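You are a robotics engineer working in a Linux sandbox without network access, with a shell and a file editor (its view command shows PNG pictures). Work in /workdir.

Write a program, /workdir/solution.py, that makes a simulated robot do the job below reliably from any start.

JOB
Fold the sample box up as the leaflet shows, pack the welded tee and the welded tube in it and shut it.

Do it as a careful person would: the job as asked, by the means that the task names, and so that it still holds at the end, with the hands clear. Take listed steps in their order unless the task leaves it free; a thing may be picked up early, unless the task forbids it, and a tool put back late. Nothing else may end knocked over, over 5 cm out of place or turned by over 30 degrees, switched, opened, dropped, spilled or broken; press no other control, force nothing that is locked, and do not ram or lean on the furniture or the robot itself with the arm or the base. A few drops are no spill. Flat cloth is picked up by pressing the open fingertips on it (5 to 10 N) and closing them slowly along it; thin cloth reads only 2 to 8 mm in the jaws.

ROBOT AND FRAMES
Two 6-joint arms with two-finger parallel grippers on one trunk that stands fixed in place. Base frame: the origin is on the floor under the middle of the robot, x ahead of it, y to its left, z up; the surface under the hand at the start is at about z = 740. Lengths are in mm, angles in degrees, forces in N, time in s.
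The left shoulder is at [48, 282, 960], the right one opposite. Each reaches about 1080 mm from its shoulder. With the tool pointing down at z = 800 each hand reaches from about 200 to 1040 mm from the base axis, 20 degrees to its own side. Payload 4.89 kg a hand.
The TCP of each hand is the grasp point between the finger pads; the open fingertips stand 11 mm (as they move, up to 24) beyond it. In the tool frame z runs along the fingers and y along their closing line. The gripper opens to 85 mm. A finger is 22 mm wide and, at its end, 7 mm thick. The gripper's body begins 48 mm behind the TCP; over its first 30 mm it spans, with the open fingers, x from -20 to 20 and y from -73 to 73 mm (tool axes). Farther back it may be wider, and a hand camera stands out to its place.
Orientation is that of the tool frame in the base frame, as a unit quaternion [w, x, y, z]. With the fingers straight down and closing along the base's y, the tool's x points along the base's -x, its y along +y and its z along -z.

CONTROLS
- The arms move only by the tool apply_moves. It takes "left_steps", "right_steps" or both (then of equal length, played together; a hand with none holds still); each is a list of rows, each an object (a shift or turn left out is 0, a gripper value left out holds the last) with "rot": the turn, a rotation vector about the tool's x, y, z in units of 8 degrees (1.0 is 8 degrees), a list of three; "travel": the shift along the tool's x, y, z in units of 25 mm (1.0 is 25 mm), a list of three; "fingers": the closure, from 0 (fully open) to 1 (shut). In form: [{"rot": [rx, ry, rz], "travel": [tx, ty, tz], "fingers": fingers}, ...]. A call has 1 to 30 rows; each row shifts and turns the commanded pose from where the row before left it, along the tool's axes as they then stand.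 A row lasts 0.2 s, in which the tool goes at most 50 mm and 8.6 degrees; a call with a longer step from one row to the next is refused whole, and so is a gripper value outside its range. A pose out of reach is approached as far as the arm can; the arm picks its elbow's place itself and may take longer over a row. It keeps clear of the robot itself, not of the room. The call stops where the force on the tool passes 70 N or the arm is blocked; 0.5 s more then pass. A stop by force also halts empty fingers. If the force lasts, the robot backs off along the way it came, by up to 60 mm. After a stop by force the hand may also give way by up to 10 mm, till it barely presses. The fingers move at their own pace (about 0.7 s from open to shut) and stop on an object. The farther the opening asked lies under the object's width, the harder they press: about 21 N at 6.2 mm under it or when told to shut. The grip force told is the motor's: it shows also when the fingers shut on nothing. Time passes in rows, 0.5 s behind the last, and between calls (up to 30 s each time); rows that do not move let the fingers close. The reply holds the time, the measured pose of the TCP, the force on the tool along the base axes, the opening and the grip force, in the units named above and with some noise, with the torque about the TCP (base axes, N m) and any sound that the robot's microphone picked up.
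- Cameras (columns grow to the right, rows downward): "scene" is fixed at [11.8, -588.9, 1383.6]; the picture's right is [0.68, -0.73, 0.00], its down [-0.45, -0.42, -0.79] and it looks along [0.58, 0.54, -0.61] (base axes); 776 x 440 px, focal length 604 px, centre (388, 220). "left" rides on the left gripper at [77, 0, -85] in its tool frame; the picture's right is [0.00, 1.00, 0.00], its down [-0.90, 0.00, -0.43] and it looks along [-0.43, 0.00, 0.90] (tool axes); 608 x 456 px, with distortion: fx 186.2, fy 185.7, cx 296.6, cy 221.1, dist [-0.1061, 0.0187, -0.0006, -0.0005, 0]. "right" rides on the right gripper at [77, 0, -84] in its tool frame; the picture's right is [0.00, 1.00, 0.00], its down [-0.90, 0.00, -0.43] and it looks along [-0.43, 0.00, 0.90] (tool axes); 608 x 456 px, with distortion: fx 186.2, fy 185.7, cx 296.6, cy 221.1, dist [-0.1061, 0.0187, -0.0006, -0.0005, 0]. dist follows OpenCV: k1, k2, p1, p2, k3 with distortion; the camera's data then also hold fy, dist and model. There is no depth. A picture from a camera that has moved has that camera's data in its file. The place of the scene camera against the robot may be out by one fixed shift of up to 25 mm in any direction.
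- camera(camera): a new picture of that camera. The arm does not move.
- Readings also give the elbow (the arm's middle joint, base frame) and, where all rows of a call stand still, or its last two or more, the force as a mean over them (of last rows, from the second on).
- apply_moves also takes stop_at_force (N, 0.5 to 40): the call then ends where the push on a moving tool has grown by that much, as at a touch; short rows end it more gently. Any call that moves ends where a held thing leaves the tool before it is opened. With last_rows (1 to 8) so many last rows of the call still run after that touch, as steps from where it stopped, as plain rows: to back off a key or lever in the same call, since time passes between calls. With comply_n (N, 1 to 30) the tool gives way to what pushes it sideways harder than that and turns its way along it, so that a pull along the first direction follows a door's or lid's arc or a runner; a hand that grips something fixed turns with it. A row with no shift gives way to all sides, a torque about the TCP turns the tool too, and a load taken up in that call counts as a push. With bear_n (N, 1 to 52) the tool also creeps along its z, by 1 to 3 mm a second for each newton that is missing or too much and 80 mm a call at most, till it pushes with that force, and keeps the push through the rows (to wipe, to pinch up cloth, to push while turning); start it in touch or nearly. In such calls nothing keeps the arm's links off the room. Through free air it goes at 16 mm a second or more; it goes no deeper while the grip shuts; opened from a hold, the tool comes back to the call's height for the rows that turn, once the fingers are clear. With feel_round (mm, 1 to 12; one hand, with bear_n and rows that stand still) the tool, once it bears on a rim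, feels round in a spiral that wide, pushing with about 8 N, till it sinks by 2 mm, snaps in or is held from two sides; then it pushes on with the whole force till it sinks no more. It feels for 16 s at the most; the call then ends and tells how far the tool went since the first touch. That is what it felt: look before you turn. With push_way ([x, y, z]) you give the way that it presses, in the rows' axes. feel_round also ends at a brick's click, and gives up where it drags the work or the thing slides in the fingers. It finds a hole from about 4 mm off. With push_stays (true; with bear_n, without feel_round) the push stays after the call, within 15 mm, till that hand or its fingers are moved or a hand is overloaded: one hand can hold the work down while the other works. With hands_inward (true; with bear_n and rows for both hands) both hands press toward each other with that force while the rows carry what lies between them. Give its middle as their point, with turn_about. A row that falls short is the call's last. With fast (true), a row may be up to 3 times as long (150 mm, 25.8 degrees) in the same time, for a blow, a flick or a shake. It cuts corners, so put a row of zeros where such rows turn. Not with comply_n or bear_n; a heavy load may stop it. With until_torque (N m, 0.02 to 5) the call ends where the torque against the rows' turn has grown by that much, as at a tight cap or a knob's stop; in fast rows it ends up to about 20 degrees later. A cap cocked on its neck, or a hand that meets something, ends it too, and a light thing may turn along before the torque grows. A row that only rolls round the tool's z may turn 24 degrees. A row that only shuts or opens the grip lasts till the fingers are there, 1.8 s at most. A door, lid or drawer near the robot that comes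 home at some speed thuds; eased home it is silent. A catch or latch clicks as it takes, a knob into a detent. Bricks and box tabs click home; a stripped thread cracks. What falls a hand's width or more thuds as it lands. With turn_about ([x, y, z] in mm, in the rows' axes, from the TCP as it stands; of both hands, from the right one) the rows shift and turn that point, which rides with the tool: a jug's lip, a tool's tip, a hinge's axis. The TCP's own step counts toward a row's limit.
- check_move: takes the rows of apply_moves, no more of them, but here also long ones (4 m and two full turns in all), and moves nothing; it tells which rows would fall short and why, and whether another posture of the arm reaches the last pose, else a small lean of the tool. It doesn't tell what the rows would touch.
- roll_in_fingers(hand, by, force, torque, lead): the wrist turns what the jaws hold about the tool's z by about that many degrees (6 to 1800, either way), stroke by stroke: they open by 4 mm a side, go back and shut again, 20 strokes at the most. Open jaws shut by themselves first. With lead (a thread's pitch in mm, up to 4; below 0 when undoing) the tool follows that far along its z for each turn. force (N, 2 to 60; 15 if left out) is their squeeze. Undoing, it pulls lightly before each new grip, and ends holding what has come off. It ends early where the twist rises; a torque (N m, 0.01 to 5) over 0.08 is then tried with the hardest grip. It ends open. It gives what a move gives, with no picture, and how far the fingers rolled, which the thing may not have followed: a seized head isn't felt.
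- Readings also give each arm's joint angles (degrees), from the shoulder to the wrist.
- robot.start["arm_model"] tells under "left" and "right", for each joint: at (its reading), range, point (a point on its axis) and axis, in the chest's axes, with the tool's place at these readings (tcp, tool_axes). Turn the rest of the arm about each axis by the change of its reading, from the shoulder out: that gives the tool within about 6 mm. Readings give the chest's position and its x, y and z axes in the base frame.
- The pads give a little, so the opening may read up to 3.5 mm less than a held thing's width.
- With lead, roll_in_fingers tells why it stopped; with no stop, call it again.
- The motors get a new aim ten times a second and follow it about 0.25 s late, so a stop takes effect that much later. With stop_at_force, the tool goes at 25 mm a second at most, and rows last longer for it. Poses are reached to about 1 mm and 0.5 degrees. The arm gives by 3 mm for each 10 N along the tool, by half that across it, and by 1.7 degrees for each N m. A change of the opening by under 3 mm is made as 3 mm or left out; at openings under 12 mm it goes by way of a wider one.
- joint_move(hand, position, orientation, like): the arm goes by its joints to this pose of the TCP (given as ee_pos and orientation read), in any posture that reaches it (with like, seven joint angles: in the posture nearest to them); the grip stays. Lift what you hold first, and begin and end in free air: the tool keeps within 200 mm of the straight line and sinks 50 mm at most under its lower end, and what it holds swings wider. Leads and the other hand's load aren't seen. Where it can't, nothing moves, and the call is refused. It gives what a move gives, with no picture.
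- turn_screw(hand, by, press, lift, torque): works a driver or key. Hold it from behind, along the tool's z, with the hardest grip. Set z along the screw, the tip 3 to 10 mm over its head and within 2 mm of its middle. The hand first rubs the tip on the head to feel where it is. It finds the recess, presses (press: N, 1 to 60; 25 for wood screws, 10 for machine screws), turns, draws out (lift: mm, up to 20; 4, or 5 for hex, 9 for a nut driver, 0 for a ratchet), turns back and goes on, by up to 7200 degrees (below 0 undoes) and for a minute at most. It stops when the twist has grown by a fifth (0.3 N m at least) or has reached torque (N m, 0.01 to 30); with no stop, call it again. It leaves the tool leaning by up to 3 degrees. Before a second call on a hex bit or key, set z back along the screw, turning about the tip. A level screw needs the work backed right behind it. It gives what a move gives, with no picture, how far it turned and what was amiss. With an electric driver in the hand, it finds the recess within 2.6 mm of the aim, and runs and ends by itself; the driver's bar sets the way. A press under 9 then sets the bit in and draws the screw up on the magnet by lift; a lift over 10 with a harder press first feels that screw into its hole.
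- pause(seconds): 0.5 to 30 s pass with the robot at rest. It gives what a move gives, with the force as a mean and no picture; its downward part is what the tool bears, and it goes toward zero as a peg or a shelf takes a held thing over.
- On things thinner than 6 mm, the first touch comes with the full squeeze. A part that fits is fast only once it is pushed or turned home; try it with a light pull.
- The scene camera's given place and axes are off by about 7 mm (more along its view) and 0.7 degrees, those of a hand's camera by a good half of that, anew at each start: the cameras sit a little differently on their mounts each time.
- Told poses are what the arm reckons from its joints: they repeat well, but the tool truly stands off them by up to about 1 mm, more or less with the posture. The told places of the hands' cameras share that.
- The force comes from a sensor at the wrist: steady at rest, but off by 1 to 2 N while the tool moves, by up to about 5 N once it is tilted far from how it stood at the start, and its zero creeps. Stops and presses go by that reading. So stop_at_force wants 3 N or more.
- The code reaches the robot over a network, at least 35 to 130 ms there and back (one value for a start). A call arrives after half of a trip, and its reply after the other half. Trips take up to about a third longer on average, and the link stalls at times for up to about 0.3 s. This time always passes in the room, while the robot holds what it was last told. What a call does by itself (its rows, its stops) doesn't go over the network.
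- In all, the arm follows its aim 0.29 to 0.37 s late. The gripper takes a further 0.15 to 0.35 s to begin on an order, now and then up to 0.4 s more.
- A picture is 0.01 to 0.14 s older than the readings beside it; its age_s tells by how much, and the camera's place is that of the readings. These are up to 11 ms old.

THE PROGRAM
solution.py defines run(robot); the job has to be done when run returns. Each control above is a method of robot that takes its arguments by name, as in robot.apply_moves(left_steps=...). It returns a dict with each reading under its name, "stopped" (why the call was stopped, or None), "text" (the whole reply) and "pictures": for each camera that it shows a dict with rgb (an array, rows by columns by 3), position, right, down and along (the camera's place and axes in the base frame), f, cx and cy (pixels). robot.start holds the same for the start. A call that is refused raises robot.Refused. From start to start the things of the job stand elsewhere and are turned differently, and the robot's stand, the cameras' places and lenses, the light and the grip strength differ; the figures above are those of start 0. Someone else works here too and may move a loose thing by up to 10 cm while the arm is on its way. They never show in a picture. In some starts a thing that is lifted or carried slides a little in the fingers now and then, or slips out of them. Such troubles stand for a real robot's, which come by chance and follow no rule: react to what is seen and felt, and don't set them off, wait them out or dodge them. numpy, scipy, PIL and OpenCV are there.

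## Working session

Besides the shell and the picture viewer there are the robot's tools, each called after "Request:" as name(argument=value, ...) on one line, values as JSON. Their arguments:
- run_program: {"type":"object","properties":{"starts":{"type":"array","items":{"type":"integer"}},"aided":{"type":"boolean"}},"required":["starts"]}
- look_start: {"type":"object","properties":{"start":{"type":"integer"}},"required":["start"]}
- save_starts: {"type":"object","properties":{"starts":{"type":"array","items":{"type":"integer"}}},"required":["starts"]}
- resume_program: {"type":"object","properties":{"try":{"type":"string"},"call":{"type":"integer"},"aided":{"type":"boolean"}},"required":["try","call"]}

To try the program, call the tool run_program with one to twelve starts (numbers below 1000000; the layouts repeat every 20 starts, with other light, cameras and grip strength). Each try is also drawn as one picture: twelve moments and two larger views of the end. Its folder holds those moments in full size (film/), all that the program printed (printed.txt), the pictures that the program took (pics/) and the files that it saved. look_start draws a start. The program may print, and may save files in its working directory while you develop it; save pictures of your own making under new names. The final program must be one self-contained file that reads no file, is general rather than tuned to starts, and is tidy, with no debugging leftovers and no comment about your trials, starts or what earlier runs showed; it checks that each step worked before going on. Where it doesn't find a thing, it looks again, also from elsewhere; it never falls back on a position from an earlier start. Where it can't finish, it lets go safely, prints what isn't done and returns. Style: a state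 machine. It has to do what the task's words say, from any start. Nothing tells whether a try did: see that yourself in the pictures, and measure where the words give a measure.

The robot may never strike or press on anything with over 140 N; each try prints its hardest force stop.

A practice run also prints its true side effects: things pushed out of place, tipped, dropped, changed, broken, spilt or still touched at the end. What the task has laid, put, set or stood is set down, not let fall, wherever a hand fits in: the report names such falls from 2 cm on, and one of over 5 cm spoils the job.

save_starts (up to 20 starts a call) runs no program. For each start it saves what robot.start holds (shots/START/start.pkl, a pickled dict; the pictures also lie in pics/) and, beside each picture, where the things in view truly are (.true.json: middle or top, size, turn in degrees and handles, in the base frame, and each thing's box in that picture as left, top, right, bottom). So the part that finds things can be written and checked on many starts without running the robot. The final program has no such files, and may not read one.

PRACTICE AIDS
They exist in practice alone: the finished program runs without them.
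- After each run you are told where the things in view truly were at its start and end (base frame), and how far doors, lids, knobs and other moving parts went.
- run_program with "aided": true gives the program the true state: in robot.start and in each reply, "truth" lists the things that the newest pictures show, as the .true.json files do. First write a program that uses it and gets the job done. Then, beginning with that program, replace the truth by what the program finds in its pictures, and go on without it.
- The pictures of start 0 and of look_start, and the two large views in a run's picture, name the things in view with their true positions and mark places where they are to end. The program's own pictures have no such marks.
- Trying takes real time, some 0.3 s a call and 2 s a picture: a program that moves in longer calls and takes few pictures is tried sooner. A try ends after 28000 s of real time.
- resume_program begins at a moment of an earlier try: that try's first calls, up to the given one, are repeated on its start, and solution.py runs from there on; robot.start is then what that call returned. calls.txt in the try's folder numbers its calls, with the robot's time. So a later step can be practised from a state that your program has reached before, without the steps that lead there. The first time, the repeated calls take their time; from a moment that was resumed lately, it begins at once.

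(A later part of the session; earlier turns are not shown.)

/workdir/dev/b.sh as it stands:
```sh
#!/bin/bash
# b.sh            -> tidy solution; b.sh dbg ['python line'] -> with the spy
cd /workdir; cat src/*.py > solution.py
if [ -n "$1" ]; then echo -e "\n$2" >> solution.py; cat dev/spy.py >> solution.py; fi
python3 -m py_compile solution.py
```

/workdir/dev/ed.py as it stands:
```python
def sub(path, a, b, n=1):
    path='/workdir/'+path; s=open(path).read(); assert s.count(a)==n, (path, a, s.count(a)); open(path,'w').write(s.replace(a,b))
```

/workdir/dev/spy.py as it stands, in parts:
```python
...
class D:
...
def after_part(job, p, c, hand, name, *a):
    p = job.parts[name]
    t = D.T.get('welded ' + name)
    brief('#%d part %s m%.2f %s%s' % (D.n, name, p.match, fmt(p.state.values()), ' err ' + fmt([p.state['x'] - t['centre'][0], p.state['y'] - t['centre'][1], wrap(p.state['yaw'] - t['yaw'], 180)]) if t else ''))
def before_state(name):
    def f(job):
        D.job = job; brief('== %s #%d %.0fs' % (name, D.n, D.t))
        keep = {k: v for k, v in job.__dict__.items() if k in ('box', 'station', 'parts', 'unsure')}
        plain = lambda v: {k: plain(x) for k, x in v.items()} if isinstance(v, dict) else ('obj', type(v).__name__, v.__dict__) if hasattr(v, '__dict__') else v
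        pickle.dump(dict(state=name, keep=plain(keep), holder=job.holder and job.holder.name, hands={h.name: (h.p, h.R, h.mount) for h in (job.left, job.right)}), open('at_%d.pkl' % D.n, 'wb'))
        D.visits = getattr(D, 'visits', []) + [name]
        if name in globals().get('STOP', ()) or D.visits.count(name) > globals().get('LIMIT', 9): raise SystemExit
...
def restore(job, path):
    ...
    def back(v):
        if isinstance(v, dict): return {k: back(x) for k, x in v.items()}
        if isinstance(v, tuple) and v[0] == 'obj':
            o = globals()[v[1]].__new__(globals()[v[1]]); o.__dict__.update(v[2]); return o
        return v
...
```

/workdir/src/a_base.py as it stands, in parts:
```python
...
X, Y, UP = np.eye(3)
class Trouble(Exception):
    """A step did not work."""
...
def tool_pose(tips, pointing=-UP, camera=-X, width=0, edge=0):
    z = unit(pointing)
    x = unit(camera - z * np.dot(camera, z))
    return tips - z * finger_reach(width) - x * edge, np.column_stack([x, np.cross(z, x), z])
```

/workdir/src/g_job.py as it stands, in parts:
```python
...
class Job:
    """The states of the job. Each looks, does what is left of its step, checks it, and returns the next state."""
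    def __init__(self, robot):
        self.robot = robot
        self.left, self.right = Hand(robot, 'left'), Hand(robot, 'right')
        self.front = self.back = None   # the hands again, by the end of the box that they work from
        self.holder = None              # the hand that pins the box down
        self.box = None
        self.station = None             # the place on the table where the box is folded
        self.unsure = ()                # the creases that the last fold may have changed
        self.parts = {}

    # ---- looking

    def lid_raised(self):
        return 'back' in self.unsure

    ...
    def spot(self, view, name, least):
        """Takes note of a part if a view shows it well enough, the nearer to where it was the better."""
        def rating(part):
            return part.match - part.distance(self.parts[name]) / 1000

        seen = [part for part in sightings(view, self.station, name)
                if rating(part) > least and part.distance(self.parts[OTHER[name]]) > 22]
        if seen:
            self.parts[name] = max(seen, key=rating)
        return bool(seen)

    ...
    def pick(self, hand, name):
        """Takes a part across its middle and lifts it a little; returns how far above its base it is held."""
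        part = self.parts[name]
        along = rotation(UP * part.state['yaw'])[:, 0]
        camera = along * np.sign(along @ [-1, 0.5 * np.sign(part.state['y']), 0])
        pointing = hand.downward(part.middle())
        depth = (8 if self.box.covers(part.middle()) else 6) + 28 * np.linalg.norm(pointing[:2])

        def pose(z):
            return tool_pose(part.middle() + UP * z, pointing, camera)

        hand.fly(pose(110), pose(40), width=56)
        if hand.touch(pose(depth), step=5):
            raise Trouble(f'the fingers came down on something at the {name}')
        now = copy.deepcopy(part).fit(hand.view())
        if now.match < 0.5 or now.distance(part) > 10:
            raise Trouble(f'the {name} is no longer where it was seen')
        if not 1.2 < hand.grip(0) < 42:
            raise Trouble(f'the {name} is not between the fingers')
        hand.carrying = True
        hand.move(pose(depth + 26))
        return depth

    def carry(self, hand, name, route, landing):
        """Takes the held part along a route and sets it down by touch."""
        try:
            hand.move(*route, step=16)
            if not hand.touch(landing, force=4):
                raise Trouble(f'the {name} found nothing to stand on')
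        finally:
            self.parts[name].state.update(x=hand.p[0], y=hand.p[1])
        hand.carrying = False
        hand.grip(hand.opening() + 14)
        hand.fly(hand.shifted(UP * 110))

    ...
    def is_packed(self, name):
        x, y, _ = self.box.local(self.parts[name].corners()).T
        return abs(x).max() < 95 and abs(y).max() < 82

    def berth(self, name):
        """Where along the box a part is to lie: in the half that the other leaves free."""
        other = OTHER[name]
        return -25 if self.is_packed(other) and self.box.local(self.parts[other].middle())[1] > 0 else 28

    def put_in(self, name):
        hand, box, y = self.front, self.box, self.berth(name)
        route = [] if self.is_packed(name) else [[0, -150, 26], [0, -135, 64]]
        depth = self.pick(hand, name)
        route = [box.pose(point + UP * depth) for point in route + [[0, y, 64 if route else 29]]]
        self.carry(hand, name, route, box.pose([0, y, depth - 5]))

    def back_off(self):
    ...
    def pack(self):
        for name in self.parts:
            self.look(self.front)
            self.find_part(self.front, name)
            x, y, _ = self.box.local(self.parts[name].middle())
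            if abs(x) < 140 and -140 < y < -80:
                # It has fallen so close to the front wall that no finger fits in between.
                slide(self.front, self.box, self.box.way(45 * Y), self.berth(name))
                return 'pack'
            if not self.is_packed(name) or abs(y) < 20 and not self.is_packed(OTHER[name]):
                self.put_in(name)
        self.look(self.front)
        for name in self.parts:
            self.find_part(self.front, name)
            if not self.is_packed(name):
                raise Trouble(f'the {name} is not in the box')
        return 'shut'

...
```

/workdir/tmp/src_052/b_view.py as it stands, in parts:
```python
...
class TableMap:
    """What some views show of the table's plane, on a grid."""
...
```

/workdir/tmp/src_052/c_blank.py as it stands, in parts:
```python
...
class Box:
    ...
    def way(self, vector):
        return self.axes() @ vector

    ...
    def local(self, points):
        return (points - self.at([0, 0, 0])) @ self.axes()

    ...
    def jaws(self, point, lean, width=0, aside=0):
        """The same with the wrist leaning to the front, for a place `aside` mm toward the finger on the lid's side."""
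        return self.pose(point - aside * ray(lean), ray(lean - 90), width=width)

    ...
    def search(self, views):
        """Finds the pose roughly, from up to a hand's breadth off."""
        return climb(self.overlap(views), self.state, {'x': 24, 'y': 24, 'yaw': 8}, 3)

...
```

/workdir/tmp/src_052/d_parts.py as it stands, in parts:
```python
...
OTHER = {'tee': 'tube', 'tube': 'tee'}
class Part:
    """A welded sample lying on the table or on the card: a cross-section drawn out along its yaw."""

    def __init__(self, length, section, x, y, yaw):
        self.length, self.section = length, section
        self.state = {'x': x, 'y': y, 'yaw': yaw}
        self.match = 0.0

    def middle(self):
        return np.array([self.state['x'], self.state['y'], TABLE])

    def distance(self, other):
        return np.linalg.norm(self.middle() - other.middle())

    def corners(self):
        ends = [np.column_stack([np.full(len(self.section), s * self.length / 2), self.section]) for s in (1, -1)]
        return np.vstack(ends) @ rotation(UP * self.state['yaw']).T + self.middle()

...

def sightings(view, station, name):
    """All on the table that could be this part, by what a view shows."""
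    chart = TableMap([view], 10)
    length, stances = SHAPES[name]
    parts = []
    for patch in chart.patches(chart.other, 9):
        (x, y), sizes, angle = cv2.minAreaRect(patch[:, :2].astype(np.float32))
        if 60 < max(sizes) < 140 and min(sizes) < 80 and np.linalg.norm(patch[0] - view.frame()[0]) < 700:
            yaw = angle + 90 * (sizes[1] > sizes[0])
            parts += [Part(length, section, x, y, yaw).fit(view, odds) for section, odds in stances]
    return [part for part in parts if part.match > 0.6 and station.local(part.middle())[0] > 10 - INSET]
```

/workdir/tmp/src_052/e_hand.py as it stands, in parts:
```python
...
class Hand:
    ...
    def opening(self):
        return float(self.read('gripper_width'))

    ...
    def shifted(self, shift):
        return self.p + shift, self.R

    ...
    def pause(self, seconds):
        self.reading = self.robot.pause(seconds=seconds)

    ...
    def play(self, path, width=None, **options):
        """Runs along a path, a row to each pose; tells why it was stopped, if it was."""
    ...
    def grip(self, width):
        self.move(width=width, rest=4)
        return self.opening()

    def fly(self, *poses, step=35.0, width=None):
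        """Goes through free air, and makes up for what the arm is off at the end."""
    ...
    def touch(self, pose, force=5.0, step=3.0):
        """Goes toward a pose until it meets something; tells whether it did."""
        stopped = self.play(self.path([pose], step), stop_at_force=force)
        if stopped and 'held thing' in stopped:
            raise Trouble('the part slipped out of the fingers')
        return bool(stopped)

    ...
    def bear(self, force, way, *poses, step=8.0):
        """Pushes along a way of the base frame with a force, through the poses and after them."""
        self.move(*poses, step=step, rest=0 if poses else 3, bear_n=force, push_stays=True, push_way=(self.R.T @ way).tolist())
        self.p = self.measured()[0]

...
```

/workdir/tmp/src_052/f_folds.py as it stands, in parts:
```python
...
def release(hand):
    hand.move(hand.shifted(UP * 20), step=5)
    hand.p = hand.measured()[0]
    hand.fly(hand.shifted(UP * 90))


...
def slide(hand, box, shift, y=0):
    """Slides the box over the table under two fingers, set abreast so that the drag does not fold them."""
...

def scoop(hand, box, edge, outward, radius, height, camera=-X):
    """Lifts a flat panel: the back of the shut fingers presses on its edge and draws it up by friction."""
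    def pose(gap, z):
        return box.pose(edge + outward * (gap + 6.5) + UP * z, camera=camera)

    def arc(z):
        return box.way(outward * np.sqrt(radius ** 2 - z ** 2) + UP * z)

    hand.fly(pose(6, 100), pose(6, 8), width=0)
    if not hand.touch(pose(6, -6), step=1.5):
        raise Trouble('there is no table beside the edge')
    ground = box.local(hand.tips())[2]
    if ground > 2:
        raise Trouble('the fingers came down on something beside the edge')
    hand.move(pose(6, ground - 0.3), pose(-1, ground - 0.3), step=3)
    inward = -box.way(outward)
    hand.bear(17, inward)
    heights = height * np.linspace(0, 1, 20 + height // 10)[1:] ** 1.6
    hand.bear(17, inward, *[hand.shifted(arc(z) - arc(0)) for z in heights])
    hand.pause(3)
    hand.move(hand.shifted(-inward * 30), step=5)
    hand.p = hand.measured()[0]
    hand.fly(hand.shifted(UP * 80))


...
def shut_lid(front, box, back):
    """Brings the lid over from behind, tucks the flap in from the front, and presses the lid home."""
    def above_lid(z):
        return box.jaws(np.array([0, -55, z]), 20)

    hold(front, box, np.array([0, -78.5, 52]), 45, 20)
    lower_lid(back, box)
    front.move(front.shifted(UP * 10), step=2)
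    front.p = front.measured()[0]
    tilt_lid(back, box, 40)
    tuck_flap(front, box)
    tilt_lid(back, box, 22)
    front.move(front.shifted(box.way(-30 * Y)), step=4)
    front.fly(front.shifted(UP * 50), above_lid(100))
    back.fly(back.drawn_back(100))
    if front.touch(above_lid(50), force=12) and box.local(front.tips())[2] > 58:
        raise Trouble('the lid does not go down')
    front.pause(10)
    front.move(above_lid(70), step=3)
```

```bash
cd /workdir; for d in runs/054_start2{07,12,13}; do echo $d; awk '/== front_wall/,/raise_front/' $d/log.txt | cut -c1-170 | head -14; done
```

```text
runs/054_start207
== front_wall #236 537s
#237 539s scoop.fly r tip 0 -196 7 F -0 0 -0 w0 oF -5 -2 40 | @521,-31,741/-1/0 
#238 540s scoop.fly r tip 0 -197 8 F 0 0 0 w0 oF -5 -1 40 |  
#239 543s scoop.touch r tip 0 -197 -0 F -0 -0 -0 w0 oF -5 -1 40 |  ['stopped in row 9 (right hand): the force on the tool changed by as muc']
#240 544s fold.scoop r tip 0 -190 -0 F -0 -1 2 w0 oF -5 -1 40 |  
#241 546s scoop.bear r tip 1 -187 -0 F 1 -14 1 w0 oF -5 -1 40 |  
#242 551s scoop.bear r tip 1 -172 37 F -1 -8 3 w0 oF -4 1 39 | top=29 inner=15 @521,-29,741/-1/0 
#243 pause | top=36 inner=23
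#244 556s fold.scoop r tip 0 -186 36 F -1 -0 -0 w0 oF -5 2 40 | top=15 inner=7 
#245 558s scoop.fly r tip 0 -186 117 F 0 1 -0 w0 oF -4 2 39 |  
#246 559s hop.fly r tip 34 -150 169 F 0 1 0 w85 oF -5 1 39 |  
#247 559s look F q0.86 520,-30/-0.9 x-1.2 y-1.4 yaw+0.1 top=20(15) inner=3(7)
#248 562s raise_front.fly r tip -0 -186 22 F -0 -2 -1 w41 oF -5 1 39 |  
runs/054_start212
== front_wall #198 476s
#199 479s scoop.fly r tip 0 -195 8 F -1 -1 1 w0 oF -3 -2 40 |  
#200 481s scoop.touch r tip -0 -195 0 F -1 0 1 w0 oF -3 -2 40 |  ['stopped in row 8 (right hand): the force on the tool changed by as muc']
#201 483s fold.scoop r tip 0 -190 -0 F -0 -2 2 w0 oF -3 -2 40 |  
#202 484s scoop.bear r tip 1 -188 -0 F 1 -15 4 w0 oF -3 -1 40 |  
#203 489s scoop.bear r tip 1 -172 37 F -1 -8 3 w0 oF -3 1 40 | top=31 inner=15 @519,8,741/-2/0 
#204 pause | top=37 inner=21
#205 495s fold.scoop r tip 0 -189 36 F -1 0 1 w0 oF -3 1 40 | top=16 inner=6 
#206 496s scoop.fly r tip 1 -188 116 F -0 -0 0 w0 oF -3 1 40 |  
#207 498s hop.fly r tip 40 -155 170 F -0 -0 1 w85 oF -3 0 40 |  
#208 498s look F q0.86 518,9/-2.2 x-1.2 y+0.8 yaw-0.2 top=19(16) inner=5(6)
#209 501s raise_front.fly r tip -0 -185 22 F -0 1 2 w40 oF -3 1 40 |  
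runs/054_start213
== front_wall #280 626s
#281 628s scoop.fly r tip -1 -197 8 F 0 -1 0 w0 oF -4 -1 41 |  
#282 631s scoop.touch r tip -0 -197 0 F -0 -0 0 w0 oF -3 -1 40 |  ['stopped in row 8 (right hand): the force on the tool changed by as muc']
#283 632s fold.scoop r tip 0 -190 0 F -1 -2 2 w0 oF -4 -1 41 |  
#284 634s scoop.bear r tip 0 -188 -0 F 2 -15 3 w0 oF -4 -0 41 | @419,-31,741/-1/0 
#285 639s scoop.bear r tip 0 -172 37 F 1 -9 3 w0 oF -3 1 39 | top=30 inner=15 @419,-30,741/-1/0 
#286 pause | top=38
#287 645s fold.scoop r tip -0 -192 36 F 0 -0 0 w0 oF -4 1 39 | top=16 inner=0 
#288 646s scoop.fly r tip -1 -192 116 F 0 -0 -0 w0 oF -3 1 38 |  
#289 648s hop.fly r tip 34 -149 171 F -0 -0 -0 w85 oF -4 0 38 |  
#290 648s look F q0.86 419,-31/-0.5 x+0.4 y-0.9 yaw+0.5 top=16(16) inner=2(0)
#291 651s raise_front.fly r tip -0 -186 22 F -2 -2 -1 w40 oF -4 1 39 |  
```

```bash
cd /workdir; grep -E "^==" runs/054_start212/brief.txt | tail -4; awk '/== pack/,/== shut/' runs/054_start212/log.txt | cut -c1-170 | head -70
cat >> dev/spy.py <<'E'
if globals().get('DROPS'):
    _carry = Job.carry
    def carry(job, hand, name, route, landing):
        if not DROPS or DROPS[0][0] != name: return _carry(job, hand, name, route, landing)
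        y = DROPS.pop(0)[1]
        path = hand.path(route, 16); fine = hand.path(route, 2)
        k = next(i for i, (p, R) in enumerate(path) if job.box.local(p)[1] > y)
        last = next((p, R) for p, R in fine if job.box.local(p)[1] > y)
        hand.play(path[:k] + [last])
        job.parts[name].state.update(x=hand.p[0], y=hand.p[1])
        hand.carrying = False; w = hand.opening(); hand.grip(w + 10); hand.pause(1); hand.grip(0)
        hand.robot.camera(camera=hand.name)
        raise Trouble('DROPPED %s at %d' % (name, y))
    Job.carry = carry
E
```

```text
== wings #285 716s
== flap #347 881s
== pack #367 927s
== shut #404 995s
== pack #367 927s
#369 927s look BF q0.86 523,7/-2.4 x-1.4 y+0.8 yaw-0.4 back=39(40) lid=31(30) flap=60(53)
#370 932s hop.fly r tip 76 -266 130 F -1 -0 1 w85 oF 0 1 0 |  
#371 part tee m0.98 721 -262 132 err -1 3 -1
#372 936s pick.fly r tip 211 -260 45 F -0 -0 0 w56 oF 0 0 -0 |  
#373 936s pick.fly r tip 208 -260 44 F -1 -0 0 w56 oF -0 0 -1 |  
#374 939s pick.touch r tip 209 -260 10 F -1 -0 2 w56 oF 0 0 -0 |  
#375 pregrip m0.99 moved 1 -1 2
#376 941s pick.grip r tip 209 -260 5 F -1 -0 2 w4 oF 0 0 -0 | tee@722,-265,750/-48/0 
#377 943s put_in.pick r tip 209 -260 31 F -1 -0 0 w4 oF -0 0 -1 | tee@722,-265,777/-48/0 
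#378 949s put_in.carry r tip -1 28 68 F -1 0 -0 w4 oF 0 1 -1 | tee@526,34,814/-2/0 
#379 954s carry.touch r tip -1 28 8 F -1 0 2 w4 oF 0 1 -0 | tee@526,35,754/-2/0 ['stopped in row 22 (right hand): the force on the tool changed by as mu']
#380 956s carry.grip r tip -1 28 8 F -1 0 1 w18 oF 1 1 -1 | tee@526,35,753/-2/0 
#381 958s carry.fly r tip -2 28 118 F -1 0 -0 w18 oF 0 1 -0 |  
#382 960s hop.fly r tip 33 -156 171 F -1 0 1 w85 oF -0 0 -0 |  
#383 961s hop.fly r tip 35 -155 170 F -1 0 1 w85 oF 0 1 -0 |  
#385 961s look BF q0.88 523,7/-2.4 x-1.4 y+1.0 yaw-0.4 back=39(40) lid=30(30) flap=60(53)
#386 965s hop.fly r tip -25 -268 130 F -2 0 1 w85 oF 1 1 -1 |  
#387 part tube m0.89 428 -260 182 err -0 0 2
#388 967s pick.fly r tip -83 -271 45 F -1 0 1 w56 oF 1 0 0 |  
#389 969s pick.touch r tip -83 -271 10 F -1 1 1 w56 oF 0 1 -0 |  
#390 pregrip m0.96 moved 0 1 -2
#391 971s pick.grip r tip -83 -271 6 F -1 1 1 w20 oF 0 1 -0 | tube@429,-260,750/2/0 
#392 973s put_in.pick r tip -83 -271 32 F -1 0 -1 w20 oF 0 0 -0 | tube@429,-260,776/2/0 
#393 978s put_in.carry r tip -1 -25 71 F -1 -1 1 w20 oF 0 1 -1 | tube@521,-18,815/-2/0 
#394 983s carry.touch r tip -1 -24 9 F -1 -0 1 w20 oF 0 1 -0 | tube@522,-18,753/-2/0 ['stopped in row 23 (right hand): the force on the tool changed by as mu']
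#395 985s carry.grip r tip -1 -25 10 F -2 -0 1 w34 oF 0 0 0 |  
#396 986s carry.fly r tip -2 -25 120 F -1 -0 0 w34 oF 1 1 -0 |  
#397 988s hop.fly r tip 33 -156 171 F -2 1 0 w85 oF 1 1 -0 |  
#398 989s hop.fly r tip 35 -155 169 F -1 0 1 w85 oF 0 1 -1 |  
#400 989s look BF q0.86 523,7/-2.4 x-1.4 y+0.9 yaw-0.4 back=39(40) lid=30(30) flap=63(53)
#401 993s hop.fly r tip 1 -9 129 F -1 0 0 w85 oF 0 1 -0 |  
#402 part tee m0.99 526 36 179 err 0 0 1
#403 995s hop.fly r tip -0 -24 129 F -0 1 -0 w85 oF 0 0 -1 |  
#404 part tube m0.98 522 -18 178 err 0 0 0
== shut #404 995s
```

```bash
cd /workdir; dev/b.sh dbg "DROPS=[('tee',0),('tube',-64)]; LIMIT=4; RESUME='/workdir/runs/054_start212/at_367.pkl'"
```

```text
(no output)
```

Request:
resume_program(try="054_start212", call=367, aided=true)

```text
start 212: the program ran to its end; ended at 1117 s after 103 calls; force stops 0; side effects: welded tube was let fall 5 cm into its place; picture: runs/055_start212/film.png
truly, at the start (base frame, mm): sample box middle [526.0, 20.0, 741.0], turned -11.0 degrees; welded tee middle [722.0, -265.0, 750.0], turned -47.0 degrees; sample box inside top [527.0, 21.0, 743.0], turned -11.0 degrees; welded tube middle [486.0, 440.0, 750.0], turned -65.0 degrees; sample box lid flap middle [585.0, 318.0, 741.0], turned to 0.0 degrees (shut 90.0, open 0.0); sample box right lid wing middle [671.0, 206.0, 741.0], turned to 0.0 degrees (shut 90.0, open 0.0); sample box lid middle [566.0, 223.0, 741.0], turned to 0.0 degrees (shut 90.0, open 0.0); sample box right front ear middle [620.0, -108.0, 741.0], turned to -0.0 degrees (shut 90.0, open 0.0); sample box inner wall middle [495.0, -139.0, 741.0], turned to 0.0 degrees (shut 90.0, open 0.0); sample box wall top middle [501.0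, -112.0, 741.0], turned to -0.0 degrees (shut 90.0, open 0.0); sample box left lid wing middle [463.0, 246.0, 741.0], turned to 0.0 degrees (shut 90.0, open 0.0); sample box front wall middle [506.0, -85.0, 741.0], turned to -0.0 degrees (shut 90.0, open 0.0); sample box right side middle [640.0, -3.0, 741.0], turned to 0.0 degrees (shut 90.0, open 0.0); sample box right back ear middle [661.0, 101.0, 741.0], turned to 0.0 degrees (shut 90.0, open 0.0); sample box back wall middle [547.0, 124.0, 741.0], turned to -0.0 degrees (shut 90.0, open 0.0); leaflet middle [816.0, 38.0, 873.0], turned -93.0 degrees
truly, at the end (base frame, mm): sample box middle [524.0, 5.0, 741.0], turned -2.0 degrees; sample box inside top [524.0, 6.0, 743.0], turned -2.0 degrees; sample box wall top middle [521.0, -74.0, 791.0], turned to 85.1 degrees (shut 90.0, open 0.0); sample box front wall middle [520.0, -77.0, 766.0], turned to 89.4 degrees (shut 90.0, open 0.0); sample box inner wall middle [521.0, -70.0, 767.0], turned to 94.0 degrees (shut 90.0, open 0.0); sample box lid flap middle [521.0, -65.0, 767.0], turned to 86.0 degrees (shut 90.0, open 0.0); sample box lid middle [524.0, 12.0, 789.0], turned to 93.7 degrees (shut 90.0, open 0.0); sample box right side middle [616.0, 1.0, 766.0], turned to 89.5 degrees (shut 90.0, open 0.0); sample box left lid wing middle [441.0, 13.0, 770.0], turned to 102.7 degrees (shut 90.0, open 0.0); sample box left side middle [432.0, 9.0, 766.0], turned to 89.5 degrees (shut 90.0, open 0.0); sample box back wall middle [527.0, 87.0, 766.0], turned to 87.6 degrees (shut 90.0, open 0.0); leaflet middle [816.0, 38.0, 873.0], turned -93.0 degrees; yellow plug middle [543.0, 626.0, 748.0], turned -90.0 degrees
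truly, parts that move: sample box lid flap turns from 90 (shut) to 0 (open) degrees: 0 at the start, -6.2 to 99.4 on the way, 86 at the end; sample box right lid wing turns from 90 (shut) to 0 (open) degrees: 0 at the start, 0 to 172 on the way, 102.5 at the end; sample box lid turns from 90 (shut) to 0 (open) degrees: 0 at the start, -0.3 to 93.7 on the way, 93.7 at the end; sample box right front ear turns from 90 (shut) to 0 (open) degrees: -0 at the start, -64.9 to 154.6 on the way, 89.6 at the end; sample box inner wall turns from 90 (shut) to 0 (open) degrees: 0 at the start, -4.9 to 110.4 on the way, 94 at the end; sample box wall top turns from 90 (shut) to 0 (open) degrees: -0 at the start, -0 to 98.1 on the way, 85.1 at the end; sample box left lid wing turns from 90 (shut) to 0 (open) degrees: 0 at the start, -0.2 to 172 on the way, 102.7 at the end; sample box front wall turns from 90 (shut) to 0 (open) degrees: -0 at the start, -0.2 to 90.7 on the way, 89.4 at the end
Could not pack the tee and the tube: DROPPED tee at 0.
Could not pack the tee and the tube: DROPPED tube at -64.
The box is folded, packed and shut.
```

```bash
cd /workdir; grep -vE "hop|retreat|pause" runs/055_start212/log.txt | cut -c1-170 | head -70
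```

```text
start side-=89 side+=89 front=89 top=85 inner=94 lid=30 flap=53 wing-=103 wing+=103 fe-=90 fe+=90 be+=85 @524,6,741/-2/0 tee@722,-265,750/-47/0 tube@429,-260,750/0/0
== pack #367 0s
#369 0s look BF q0.84 523,7/-2.4 x-1.3 y+0.6 yaw-0.4 back=39 lid=30(30) flap=61(53)
#371 part tee m0.99 721 -263 134 err -1 2 1
#372 934s pick.fly r tip 211 -261 45 F -1 -0 1 w56 oF -0 1 0 |  
#373 936s pick.touch r tip 211 -261 10 F -1 -0 1 w56 oF -0 1 -0 |  
#374 pregrip m0.99 moved 2 0 0
#375 939s pick.grip r tip 211 -260 5 F -1 -0 1 w4 oF -0 0 -0 | tee@723,-264,751/-46/0 
#376 940s put_in.pick r tip 210 -260 31 F -1 -0 -0 w4 oF 0 1 0 | tee@723,-264,776/-46/0 
#377 947s put_in.carry r tip 1 0 69 F -1 -0 -0 w4 oF 0 0 -0 | be-=85 tee@526,7,814/-3/0 
#378 949s carry.grip r tip 1 0 69 F -1 0 0 w14 oF 0 0 0 | tee@526,7,753/-3/0 
#380 952s carry.grip r tip 1 0 69 F -1 -0 0 w0 oF 0 1 0 |  
#381 TROUBLE DROPPED tee at 0
== pack #388 966s
#392 971s look BF q0.87 523,7/-2.4 x-1.4 y+0.9 yaw-0.4 back=39(40) lid=30(30) flap=61(53)
#394 part tee m0.99 526 8 177 err -0 0 0
#395 976s pick.fly r tip 2 1 45 F -1 -1 1 w56 oF 1 1 -0 |  
#396 978s pick.touch r tip 2 1 13 F -1 0 1 w56 oF 0 1 -0 |  
#397 pregrip m0.99 moved 2 0 1
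#398 981s pick.grip r tip 2 1 8 F -1 0 1 w4 oF 0 1 -0 | tee@526,7,754/-3/0 
#399 983s put_in.pick r tip 2 1 34 F -1 -0 -1 w4 oF 0 1 -0 | tee@525,7,779/-3/0 
#400 984s carry.carry r tip -1 28 37 F -1 -0 -0 w4 oF 1 1 -0 | tee@524,35,782/-2/0 
#401 987s carry.touch r tip -1 28 8 F -1 -0 2 w4 oF 0 1 -0 | tee@524,35,753/-2/0 ['stopped in row 12 (right hand): the force on the tool changed by as mu']
#402 989s carry.grip r tip -1 28 8 F -1 -0 1 w18 oF 0 1 -1 |  
#403 990s carry.fly r tip -2 28 118 F -1 0 0 w18 oF 1 1 -0 |  
#406 993s look BF q0.86 523,7/-2.4 x-1.3 y+1.1 yaw-0.4 back=40(40) lid=30(30) flap=61(53)
#408 part tube m0.92 429 -259 180 err 0 1 0
#409 998s pick.fly r tip -83 -270 45 F -1 0 1 w56 oF 0 0 -0 |  
#410 1000s pick.touch r tip -83 -270 11 F -1 1 1 w56 oF 0 1 -0 |  
#411 pregrip m0.96 moved 0 0 0
#412 1003s pick.grip r tip -83 -270 6 F -1 0 1 w20 oF 0 0 -0 |  
#413 1004s put_in.pick r tip -83 -270 32 F -1 0 -1 w20 oF 0 1 -0 | tube@429,-260,776/0/0 
#414 1009s put_in.carry r tip -1 -64 70 F -1 0 -0 w20 oF 0 1 -0 | tube@520,-57,814/-3/0 
#415 1011s carry.grip r tip -1 -64 70 F -1 -0 0 w30 oF 0 1 -0 | tube@520,-53,753/-3/0 
#417 1015s carry.grip r tip -1 -64 69 F -0 -0 0 w0 oF 0 0 -0 |  
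#418 TROUBLE DROPPED tube at -64
== pack #425 1027s
#429 1032s look BF q0.86 523,7/-2.3 x-1.4 y+0.6 yaw-0.3 back=39(40) lid=31(30) flap=59(53)
#431 part tee m0.99 525 36 178 err 1 1 -0
#434 1039s look BF q0.84 523,7/-2.4 x-1.4 y+0.8 yaw-0.4 back=39(40) lid=30(30) flap=61(53)
#436 part tube m0.99 520 -52 176 err 0 1 -1
#439 1044s look BF q0.85 523,7/-2.4 x-1.4 y+0.7 yaw-0.4 back=39(40) lid=30(30) flap=61(53)
#441 part tee m1.00 524 36 178 err 0 1 0
#443 part tube m0.99 521 -52 177 err 1 1 -0
== shut #443 1050s
#446 1052s look BF q0.85 523,7/-2.4 x-1.5 y+0.6 yaw-0.4 back=39(40) lid=30(30) flap=59(53)
#447 1057s hold.fly r tip -1 -71 72 F -2 2 2 w68 oF 1 0 0 |  
#448 1059s hold.touch r tip 0 -71 60 F -1 2 2 w68 oF 0 1 -0 |  ['stopped in row 4 (right hand): the force on the tool changed by as muc']
#449 1060s hold.bear r tip 0 -71 60 F -3 2 19 w70 oF 0 0 -0 |  
#450 1063s lower_lid.fly l tip 0 232 49 F 1 -0 1 w75 oF -3 2 19 |  
#451 1068s shut_lid.lower_lid l tip -0 141 85 F 0 0 1 w75 oF -3 2 20 | back=56 lid=37 be-=87 be+=87 
#452 1072s shut_lid.lower_lid l tip 0 58 65 F -1 -0 2 w76 oF -3 2 19 | back=88 lid=58 be-=89 be+=89 
#453 1073s fold.shut_lid r tip 0 -70 63 F -2 2 1 w68 oF 0 0 2 |  ['stopped in row 5 (right hand): the held thing left the tool; the comma']
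#454 1075s fold.shut_lid r tip 0 -71 69 F -2 1 1 w68 oF -0 0 2 |  
#455 1076s shut_lid.tilt_lid l tip -0 55 61 F 1 -0 3 w76 oF -2 1 2 | lid=61 
#456 1080s tuck_flap.fly r tip -0 -89 116 F -1 1 1 w0 oF 0 -0 2 | back=89 
#457 1086s shut_lid.tuck_flap r tip 0 -72 55 F -2 -1 4 w0 oF 1 2 1 | back=86 lid=78 flap=99 
#458 1087s shut_lid.tilt_lid l tip 1 50 53 F -0 5 6 w77 oF -2 -3 3 | lid=80 tee@525,35,753/-2/0 
#459 1089s fold.shut_lid r tip -0 -86 54 F -2 1 1 w0 oF 1 2 2 | flap=92 @524,5,741/-2/0 tee@525,33,753/-3/0 tube@520,-54,753/-3/0 ['stopped in row 5 (left hand): the held
#460 1091s fold.shut_lid r tip -0 -101 54 F -1 1 2 w0 oF 0 1 2 | tube@520,-55,753/-3/0 
#461 1093s shut_lid.fly r tip 0 -55 101 F -1 0 1 w0 oF 1 0 1 |  
#462 1094s shut_lid.fly l tip 0 86 144 F 1 0 0 w75 oF -1 0 1 |  
#463 1095s shut_lid.fly l tip 0 87 143 F 1 -0 1 w75 oF -1 0 0 |  
#464 1099s shut_lid.touch r tip 0 -55 50 F -1 1 3 w0 oF 1 -0 1 | back=88 lid=94 flap=86 tube@520,-54,753/-3/0 
#466 1112s fold.shut_lid r tip 0 -55 69 F -1 -0 1 w0 oF 1 -0 1 |  
#470 1117s look BF q0.84 523,5/-2.4 x-0.7 y+0.2 yaw-0.4 back=88(88) lid=88(94) flap=86(86)
end #470 1117s x=524 y=5 yaw=-2 side-=90 side+=90 front=89 back=88 top=85 inner=94 lid=94 flap=86 wing-=103 wing+=102 fe-=90 fe+=90 be-=89 be+=90
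```

```bash
cd /workdir; grep -hE "put_in.carry|park_a_part.carry" runs/04[6-9]*/log.txt runs/05*/log.txt | python3 -c "
import sys,re,collections
c=collections.Counter()
for l in sys.stdin:
    m=re.search(r'tip \S+ \S+ (\S+) .* w(\d+) .*?(tee|tube)@\S+?,\S+?,(\d+)/\S+/(\d+)',l)
    if m and 'held' not in l: c[(m[3],int(m[4])-740-int(m[1]),int(m[5]))]+=1
for k in sorted(c): print(k,c[k])
"; grep -hE "held thing left" runs/04[6-9]*/log.txt runs/05*/log.txt | grep -E "carry|pick" | cut -c1-150
```

```text
('tee', -1, 1) 1
('tee', 0, 0) 1
('tee', 1, 3) 1
('tee', 3, 0) 1
('tee', 4, 0) 4
('tee', 5, 0) 20
('tee', 6, 0) 4
('tube', 1, 0) 1
('tube', 2, 0) 8
('tube', 3, 0) 11
('tube', 3, 1) 1
('tube', 4, 0) 30
('tube', 4, 1) 3
('tube', 5, 0) 23
('tube', 5, 1) 1
#422 1058s pack.pick r tip 138 -339 31 F 0 -1 -2 w0 oF 0 -1 -1 | tube@549,-381,750/-1/0 ['stopped in row 4 (right hand): the held thing left the tool;
#410 997s pack.carry r tip -0 -142 54 F -0 -0 -0 w0 oF -1 -1 0 | tee@525,-206,750/-1/0 ['stopped in row 16 (right hand): the held thing left the tool;
#42 69s park_a_part.pick r tip 68 442 32 F -0 0 -1 w0 oF -0 -1 -1 | tube@340,307,750/-28/0 ['stopped in row 4 (right hand): the held thing left the to
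#473 1121s put_in.carry r tip 34 -202 31 F 0 -1 -0 w0 oF 0 -1 0 | tube@483,-279,750/-1/0 ['stopped in row 12 (right hand): the held thing left the too
#396 961s put_in.carry l tip -64 -212 32 F 0 -0 -0 w0 oF -0 0 1 | tee@496,241,750/-1/0 ['stopped in row 5 (left hand): the held thing left the tool; t
#415 992s put_in.carry l tip -2 -152 32 F -1 -0 0 w0 oF 0 0 0 | tee@558,176,750/-4/0 ['stopped in row 9 (left hand): the held thing left the tool; the
```

```bash
cd /workdir; ls runs/055_start212/*.pkl; head -3 runs/055_start212/calls.txt; tail -3 runs/055_start212/calls.txt; PYTHONPATH=dev python3 - <<'E'
from ed import sub
sub('src/f_folds.py', '''def scoop(hand''', '''def drag(hand, box, part, s):
    """Draws a part away from the front wall under the shut fingertips: into the box for s = 1, or off it for -1."""
    corners = box.local(part.corners())
    ridge = corners[corners[:, 2] > corners[:, 2].max() - 1].mean(0)

    def pose(z):
        return box.jaws(ridge + UP * z, -15 * s)

    hand.fly(pose(90), pose(45), width=0)
    if not hand.touch(pose(-8), force=4):
        raise Trouble('the fingers did not come down on the part')
    hand.bear(5, -UP, hand.shifted(box.way(40 * s * Y)), step=5)
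    release(hand)


def scoop(hand''')
sub('src/g_job.py', '''            if abs(x) < 140 and -140 < y < -80:
                # It has fallen so close to the front wall that no finger fits in between.
                slide(self.front, self.box, self.box.way(45 * Y), self.berth(name))
                return 'pack'
''', '''            if abs(x) < 140 and -125 < y < -38:
                # It has fallen so close to the front wall that no finger fits in between.
                drag(self.front, self.box, self.parts[name], np.sign(y + 78))
                return 'pack'
''')
E
dev/b.sh dbg "LIMIT=1; RESUME='/workdir/runs/055_start212/at_425.pkl'"
```

```text
runs/055_start212/at_367.pkl
runs/055_start212/at_388.pkl
runs/055_start212/at_425.pkl
runs/055_start212/at_443.pkl
runs/055_start212/looks.pkl
1 1.1 s apply_moves
2 2.2 s apply_moves
3 4.0 s apply_moves
468 1116.7 s apply_moves
469 1116.7 s camera
470 1116.8 s camera
```

Request:
resume_program(try="055_start212", call=425, aided=true)

```text
start 212: the program ran to its end; ended at 1054 s after 16 calls; force stops 0; side effects: welded tube was let fall 5 cm into its place; picture: runs/056_start212/film.png
truly, at the start (base frame, mm): sample box middle [526.0, 20.0, 741.0], turned -11.0 degrees; welded tee middle [722.0, -265.0, 750.0], turned -47.0 degrees; sample box inside top [527.0, 21.0, 743.0], turned -11.0 degrees; welded tube middle [486.0, 440.0, 750.0], turned -65.0 degrees; sample box lid flap middle [585.0, 318.0, 741.0], turned to 0.0 degrees (shut 90.0, open 0.0); sample box right lid wing middle [671.0, 206.0, 741.0], turned to 0.0 degrees (shut 90.0, open 0.0); sample box lid middle [566.0, 223.0, 741.0], turned to 0.0 degrees (shut 90.0, open 0.0); sample box right front ear middle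 [620.0, -108.0, 741.0], turned to -0.0 degrees (shut 90.0, open 0.0); sample box inner wall middle [495.0, -139.0, 741.0], turned to 0.0 degrees (shut 90.0, open 0.0); sample box wall top middle [501.0, -112.0, 741.0], turned to -0.0 degrees (shut 90.0, open 0.0); sample box left lid wing middle [463.0, 246.0, 741.0], turned to 0.0 degrees (shut 90.0, open 0.0); sample box front wall middle [506.0, -85.0, 741.0], turned to -0.0 degrees (shut 90.0, open 0.0); sample box right side middle [640.0, -3.0, 741.0], turned to 0.0 degrees (shut 90.0, open 0.0); sample box right back ear middle [661.0, 101.0, 741.0], turned to 0.0 degrees (shut 90.0, open 0.0); sample box back wall middle [547.0, 124.0, 741.0], turned to -0.0 degrees (shut 90.0, open 0.0); leaflet middle [816.0, 38.0, 873.0], turned -93.0 degrees
truly, at the end (base frame, mm): sample box middle [524.0, 6.0, 741.0], turned -2.0 degrees; welded tee middle [524.0, 35.0, 753.0], turned -2.0 degrees; sample box inside top [524.0, 8.0, 743.0], turned -2.0 degrees; welded tube middle [520.0, -53.0, 753.0], turned -3.0 degrees; sample box wall top middle [520.0, -72.0, 791.0], turned to 85.0 degrees (shut 90.0, open 0.0); sample box inner wall middle [521.0, -68.0, 767.0], turned to 94.1 degrees (shut 90.0, open 0.0); sample box front wall middle [520.0, -76.0, 766.0], turned to 89.4 degrees (shut 90.0, open 0.0); sample box left front ear middle [458.0, -70.0, 767.0], turned to 89.6 degrees (shut 90.0, open 0.0); sample box right side middle [615.0, 3.0, 766.0], turned to 88.9 degrees (shut 90.0, open 0.0); sample box left side middle [432.0, 10.0, 766.0], turned to 88.9 degrees (shut 90.0, open 0.0); sample box lid flap middle [530.0, 167.0, 934.0], turned to 53.0 degrees (shut 90.0, open 0.0); sample box lid middle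 [529.0, 152.0, 845.0], turned to 29.8 degrees (shut 90.0, open 0.0); sample box right back ear middle [591.0, 84.0, 766.0], turned to 84.9 degrees (shut 90.0, open 0.0); sample box left back ear middle [462.0, 89.0, 766.0], turned to 84.9 degrees (shut 90.0, open 0.0); sample box right lid wing middle [611.0, 132.0, 854.0], turned to 103.2 degrees (shut 90.0, open 0.0); sample box left lid wing middle [446.0, 139.0, 854.0], turned to 103.3 degrees (shut 90.0, open 0.0)
truly, parts that move: sample box lid flap turns from 90 (shut) to 0 (open) degrees: 0 at the start, 0 to 53 on the way, 53 at the end; sample box right lid wing turns from 90 (shut) to 0 (open) degrees: 0 at the start, 0 to 103.2 on the way, 103.2 at the end; sample box lid turns from 90 (shut) to 0 (open) degrees: 0 at the start, 0 to 29.8 on the way, 29.8 at the end; sample box right front ear turns from 90 (shut) to 0 (open) degrees: -0 at the start, -0 to -0 on the way, -0 at the end; sample box inner wall turns from 90 (shut) to 0 (open) degrees: 0 at the start, 0 to 94.1 on the way, 94.1 at the end; sample box wall top turns from 90 (shut) to 0 (open) degrees: -0 at the start, -0 to 85 on the way, 85 at the end; sample box left lid wing turns from 90 (shut) to 0 (open) degrees: 0 at the start, 0 to 103.3 on the way, 103.3 at the end; sample box front wall turns from 90 (shut) to 0 (open) degrees: -0 at the start, -0 to 89.4 on the way, 89.4 at the end
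```

```bash
cd /workdir; grep -vE "hop|retreat|pause" runs/056_start212/log.txt | cut -c1-170 | head -70
```

```text
start side-=89 side+=89 front=89 back=40 top=85 inner=94 lid=30 flap=53 wing-=103 wing+=103 fe-=90 @524,6,741/-2/0 tee@524,35,753/-2/0 tube@520,-53,753/-3/0
== pack #425 0s
#429 1032s look BF q0.85 523,7/-2.3 x-1.4 y+1.0 yaw-0.3 back=39(40) lid=30(30) flap=57(53)
#431 part tee m1.00 524 36 177 err 0 2 -1
#434 1039s look BF q0.84 523,7/-2.4 x-1.3 y+1.0 yaw-0.4 back=39(40) lid=30(30) flap=58(53)
#436 part tube m0.99 521 -52 178 err 1 1 1
#437 1044s drag.fly r tip 1 -59 65 F -1 0 0 w0 oF -0 0 -1 |  
#438 1048s drag.touch r tip 1 -58 23 F -0 -1 1 w0 oF 0 0 -0 |  ['stopped in row 17 (right hand): the force on the tool changed by as mu']
#439 1051s drag.bear r tip 1 -18 14 F -1 -1 -0 w0 oF 0 1 -1 |  
#440 1052s drag.release r tip 0 -18 34 F -0 -0 -0 w0 oF -0 1 -0 |  
#441 1054s release.fly r tip 1 -19 124 F -1 -0 -1 w0 oF 0 1 -0 |  
== pack #441 1054s
end #441 1054s x=524 y=6 yaw=-2 side-=89 side+=89 front=89 back=40 top=85 inner=94 lid=30 flap=53 wing-=103 wing+=103 fe-=90 be-=85 be+=85
```

```bash
cd /workdir; cp tmp/src_052/f_folds.py src/f_folds.py; PYTHONPATH=dev python3 - <<'E'
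from ed import sub
sub('src/g_job.py', '''            if abs(x) < 140 and -125 < y < -38:
                # It has fallen so close to the front wall that no finger fits in between.
                drag(self.front, self.box, self.parts[name], np.sign(y + 78))
                return 'pack'
            if not self.is_packed(name) or abs(y) < 20 and not self.is_packed(OTHER[name]):
                self.put_in(name)
''', '''            if abs(x) < 140 and -140 < y < -85 and not self.parts[name].level:
                # It lies so close in front of the box that no finger fits in between.
                slide(self.front, self.box, self.box.way((y + 152) * Y), self.berth(name))
                return 'pack'
            if not self.is_packed(name) or name in self.fallen and y > -30:
                self.put_in(name)
''')
sub('src/g_job.py', '''        route = [] if self.is_packed(name) else [[0, -150, 26], [0, -135, 64]]
        depth = self.pick(hand, name)
        route = [box.pose(point + UP * depth) for point in route + [[0, y, 64 if route else 29]]]
        self.carry(hand, name, route, box.pose([0, y, depth - 5]))
''', '''        route = [[0, -150, 26], [0, -135, WALL + 10], [0, -34, WALL + 10], [0, y, 29]]
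        first = 3 if self.is_packed(name) else 2 if self.parts[name].level else 0
        depth = self.pick(hand, name)
        self.carry(hand, name, [box.pose(point + UP * depth) for point in route[first:]], box.pose([0, y, depth - 5]))
''')
sub('src/g_job.py', '''        finally:
            self.parts[name].state.update(x=hand.p[0], y=hand.p[1])
''', '''        except Trouble:
            self.fallen.add(name)
            raise
        finally:
            self.parts[name].state.update(x=hand.p[0], y=hand.p[1])
''')
sub('src/g_job.py', '''        part = self.parts[name]
        along =''', '''        self.fallen.discard(name)
        part = self.parts[name]
        along =''')
sub('src/g_job.py', "return tool_pose(part.middle() + UP * z, pointing, camera)", "return tool_pose(part.middle() + UP * (part.level + z), pointing, camera)")
sub('src/g_job.py', '''        self.parts = {}
''', '''        self.parts = {}
        self.fallen = set()             # the parts that have slipped from the fingers since they were last picked up
''')
sub('src/g_job.py', '''        seen = [part for part in sightings(view, self.station, name)
                if rating(part) > least and part.distance(self.parts[OTHER[name]]) > 22]
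''', '''        seen = sightings(view, self.station, name)
        if name in self.fallen and self.lid_raised():
            seen += [part for part in sightings(view, self.station, name, WALL) if abs(self.box.local(part.middle())[1] + 78) < 9]
        seen = [part for part in seen if rating(part) > least and part.distance(self.parts[OTHER[name]]) > 22]
''')
sub('src/a_base.py', '''INSET =''', '''WALL = 52.0     # the height of the folded box's front wall
INSET =''')
sub('src/d_parts.py', '''    """A welded sample lying on the table or on the card: a cross-section drawn out along its yaw."""

    def __init__(self, length, section, x, y, yaw):
        self.length, self.section = length, section
''', '''    """A welded sample lying at some level above the table: a cross-section drawn out along its yaw."""

    def __init__(self, length, section, level, x, y, yaw):
        self.length, self.section, self.level = length, section, level
''')
sub('src/d_parts.py', ".T + self.middle()", ".T + self.middle() + UP * self.level")
sub('src/d_parts.py', '''def sightings(view, station, name):
    """All on the table that could be this part, by what a view shows."""
    chart = TableMap([view], 10)
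''', '''def sightings(view, station, name, level=0):
    """All that could be this part lying at a level above the table, by what a view shows."""
    chart = TableMap([view], level + 10)
''')
sub('src/d_parts.py', "Part(length, section, x, y, yaw).fit", "Part(length, section, level, x, y, yaw).fit")
sub('src/f_folds.py', "np.array([0, -78.5, 52])", "np.array([0, -78.5, WALL])")
sub('dev/spy.py', "o.__dict__.update(v[2]); return o", "o.__dict__.update({'level': 0} if v[1] == 'Part' else {}); o.__dict__.update(v[2]); return o")
sub('dev/spy.py', "('box', 'station', 'parts', 'unsure')", "('box', 'station', 'parts', 'unsure', 'fallen')")
sub('dev/spy.py', "        raise Trouble('DROPPED", "        job.fallen.add(name)\n        raise Trouble('DROPPED")
sub('dev/spy.py', "hand.pause(1); hand.grip(0)\n", "hand.pause(1)\n")
sub('dev/spy.py', "m%.2f %s%s' % (D.n, name, p.match,", "m%.2f L%d %s%s' % (D.n, name, p.match, p.level,")
E
dev/b.sh dbg "DROPS=[('tee',-95),('tube',-78)]; LIMIT=6; RESUME='/workdir/runs/054_start212/at_367.pkl'"
```

```text
(no output)
```

Request:
resume_program(try="054_start212", call=367, aided=true)

```text
start 212: the program ran to its end; ended at 1141 s after 134 calls; force stops 0; side effects: welded tee was let fall 4 cm into its place; picture: runs/057_start212/film.png
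truly, at the start (base frame, mm): sample box middle [526.0, 20.0, 741.0], turned -11.0 degrees; welded tee middle [722.0, -265.0, 750.0], turned -47.0 degrees; sample box inside top [527.0, 21.0, 743.0], turned -11.0 degrees; welded tube middle [486.0, 440.0, 750.0], turned -65.0 degrees; sample box lid flap middle [585.0, 318.0, 741.0], turned to 0.0 degrees (shut 90.0, open 0.0); sample box right lid wing middle [671.0, 206.0, 741.0], turned to 0.0 degrees (shut 90.0, open 0.0); sample box lid middle [566.0, 223.0, 741.0], turned to 0.0 degrees (shut 90.0, open 0.0); sample box right front ear middle [620.0, -108.0, 741.0], turned to -0.0 degrees (shut 90.0, open 0.0); sample box inner wall middle [495.0, -139.0, 741.0], turned to 0.0 degrees (shut 90.0, open 0.0); sample box wall top middle [501.0, -112.0, 741.0], turned to -0.0 degrees (shut 90.0, open 0.0); sample box left lid wing middle [463.0, 246.0, 741.0], turned to 0.0 degrees (shut 90.0, open 0.0); sample box front wall middle [506.0, -85.0, 741.0], turned to -0.0 degrees (shut 90.0, open 0.0); sample box right side middle [640.0, -3.0, 741.0], turned to 0.0 degrees (shut 90.0, open 0.0); sample box right back ear middle [661.0, 101.0, 741.0], turned to 0.0 degrees (shut 90.0, open 0.0); sample box back wall middle [547.0, 124.0, 741.0], turned to -0.0 degrees (shut 90.0, open 0.0); leaflet middle [816.0, 38.0, 873.0], turned -93.0 degrees
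truly, at the end (base frame, mm): sample box middle [532.0, 118.0, 741.0], turned -2.0 degrees; welded tee middle [528.0, 55.0, 752.0], turned -2.0 degrees; sample box inside top [532.0, 120.0, 743.0], turned -2.0 degrees; welded tube middle [529.0, 41.0, 802.0], turned -3.0 degrees; yellow plug middle [543.0, 626.0, 748.0], turned -90.0 degrees; sample box lid flap middle [538.0, 272.0, 935.0], turned to 52.9 degrees (shut 90.0, open 0.0); sample box lid middle [538.0, 260.0, 846.0], turned to 31.8 degrees (shut 90.0, open 0.0); sample box left lid wing middle [455.0, 247.0, 855.0], turned to 103.3 degrees (shut 90.0, open 0.0); sample box right lid wing middle [620.0, 240.0, 855.0], turned to 103.2 degrees (shut 90.0, open 0.0); sample box wall top middle [528.0, 40.0, 791.0], turned to 90.1 degrees (shut 90.0, open 0.0); sample box front wall middle [528.0, 36.0, 766.0], turned to 89.4 degrees (shut 90.0, open 0.0); sample box inner wall middle [529.0, 44.0, 766.0], turned to 89.1 degrees (shut 90.0, open 0.0); sample box back wall middle [536.0, 219.0, 757.0], turned to 40.4 degrees (shut 90.0, open 0.0); sample box left front ear middle [466.0, 43.0, 766.0], turned to 89.6 degrees (shut 90.0, open 0.0); sample box left back ear middle [471.0, 201.0, 766.0], turned to 85.3 degrees (shut 90.0, open 0.0); sample box right back ear middle [600.0, 196.0, 766.0], turned to 85.3 degrees (shut 90.0, open 0.0)
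truly, parts that move: sample box lid flap turns from 90 (shut) to 0 (open) degrees: 0 at the start, 0 to 53 on the way, 52.9 at the end; sample box right lid wing turns from 90 (shut) to 0 (open) degrees: 0 at the start, 0 to 103.2 on the way, 103.2 at the end; sample box lid turns from 90 (shut) to 0 (open) degrees: 0 at the start, 0 to 31.9 on the way, 31.8 at the end; sample box right front ear turns from 90 (shut) to 0 (open) degrees: -0 at the start, -0 to -0 on the way, -0 at the end; sample box inner wall turns from 90 (shut) to 0 (open) degrees: 0 at the start, 0 to 94.1 on the way, 89.1 at the end; sample box wall top turns from 90 (shut) to 0 (open) degrees: -0 at the start, -0 to 90.1 on the way, 90.1 at the end; sample box left lid wing turns from 90 (shut) to 0 (open) degrees: 0 at the start, 0 to 103.3 on the way, 103.3 at the end; sample box front wall turns from 90 (shut) to 0 (open) degrees: -0 at the start, -0 to 90.7 on the way, 89.4 at the end
Could not pack the tee and the tube: DROPPED tee at -95.
Could not pack the tee and the tube: DROPPED tube at -78.
Could not pack the tee and the tube: the tee is not to be seen.
Could not pack the tee and the tube: the tee is not to be seen.
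Could not pack the tee and the tube: the tee is not to be seen.
Could not pack the tee and the tube: the tee is not to be seen.
Not done: pack the tee and the tube; shut the lid.
```

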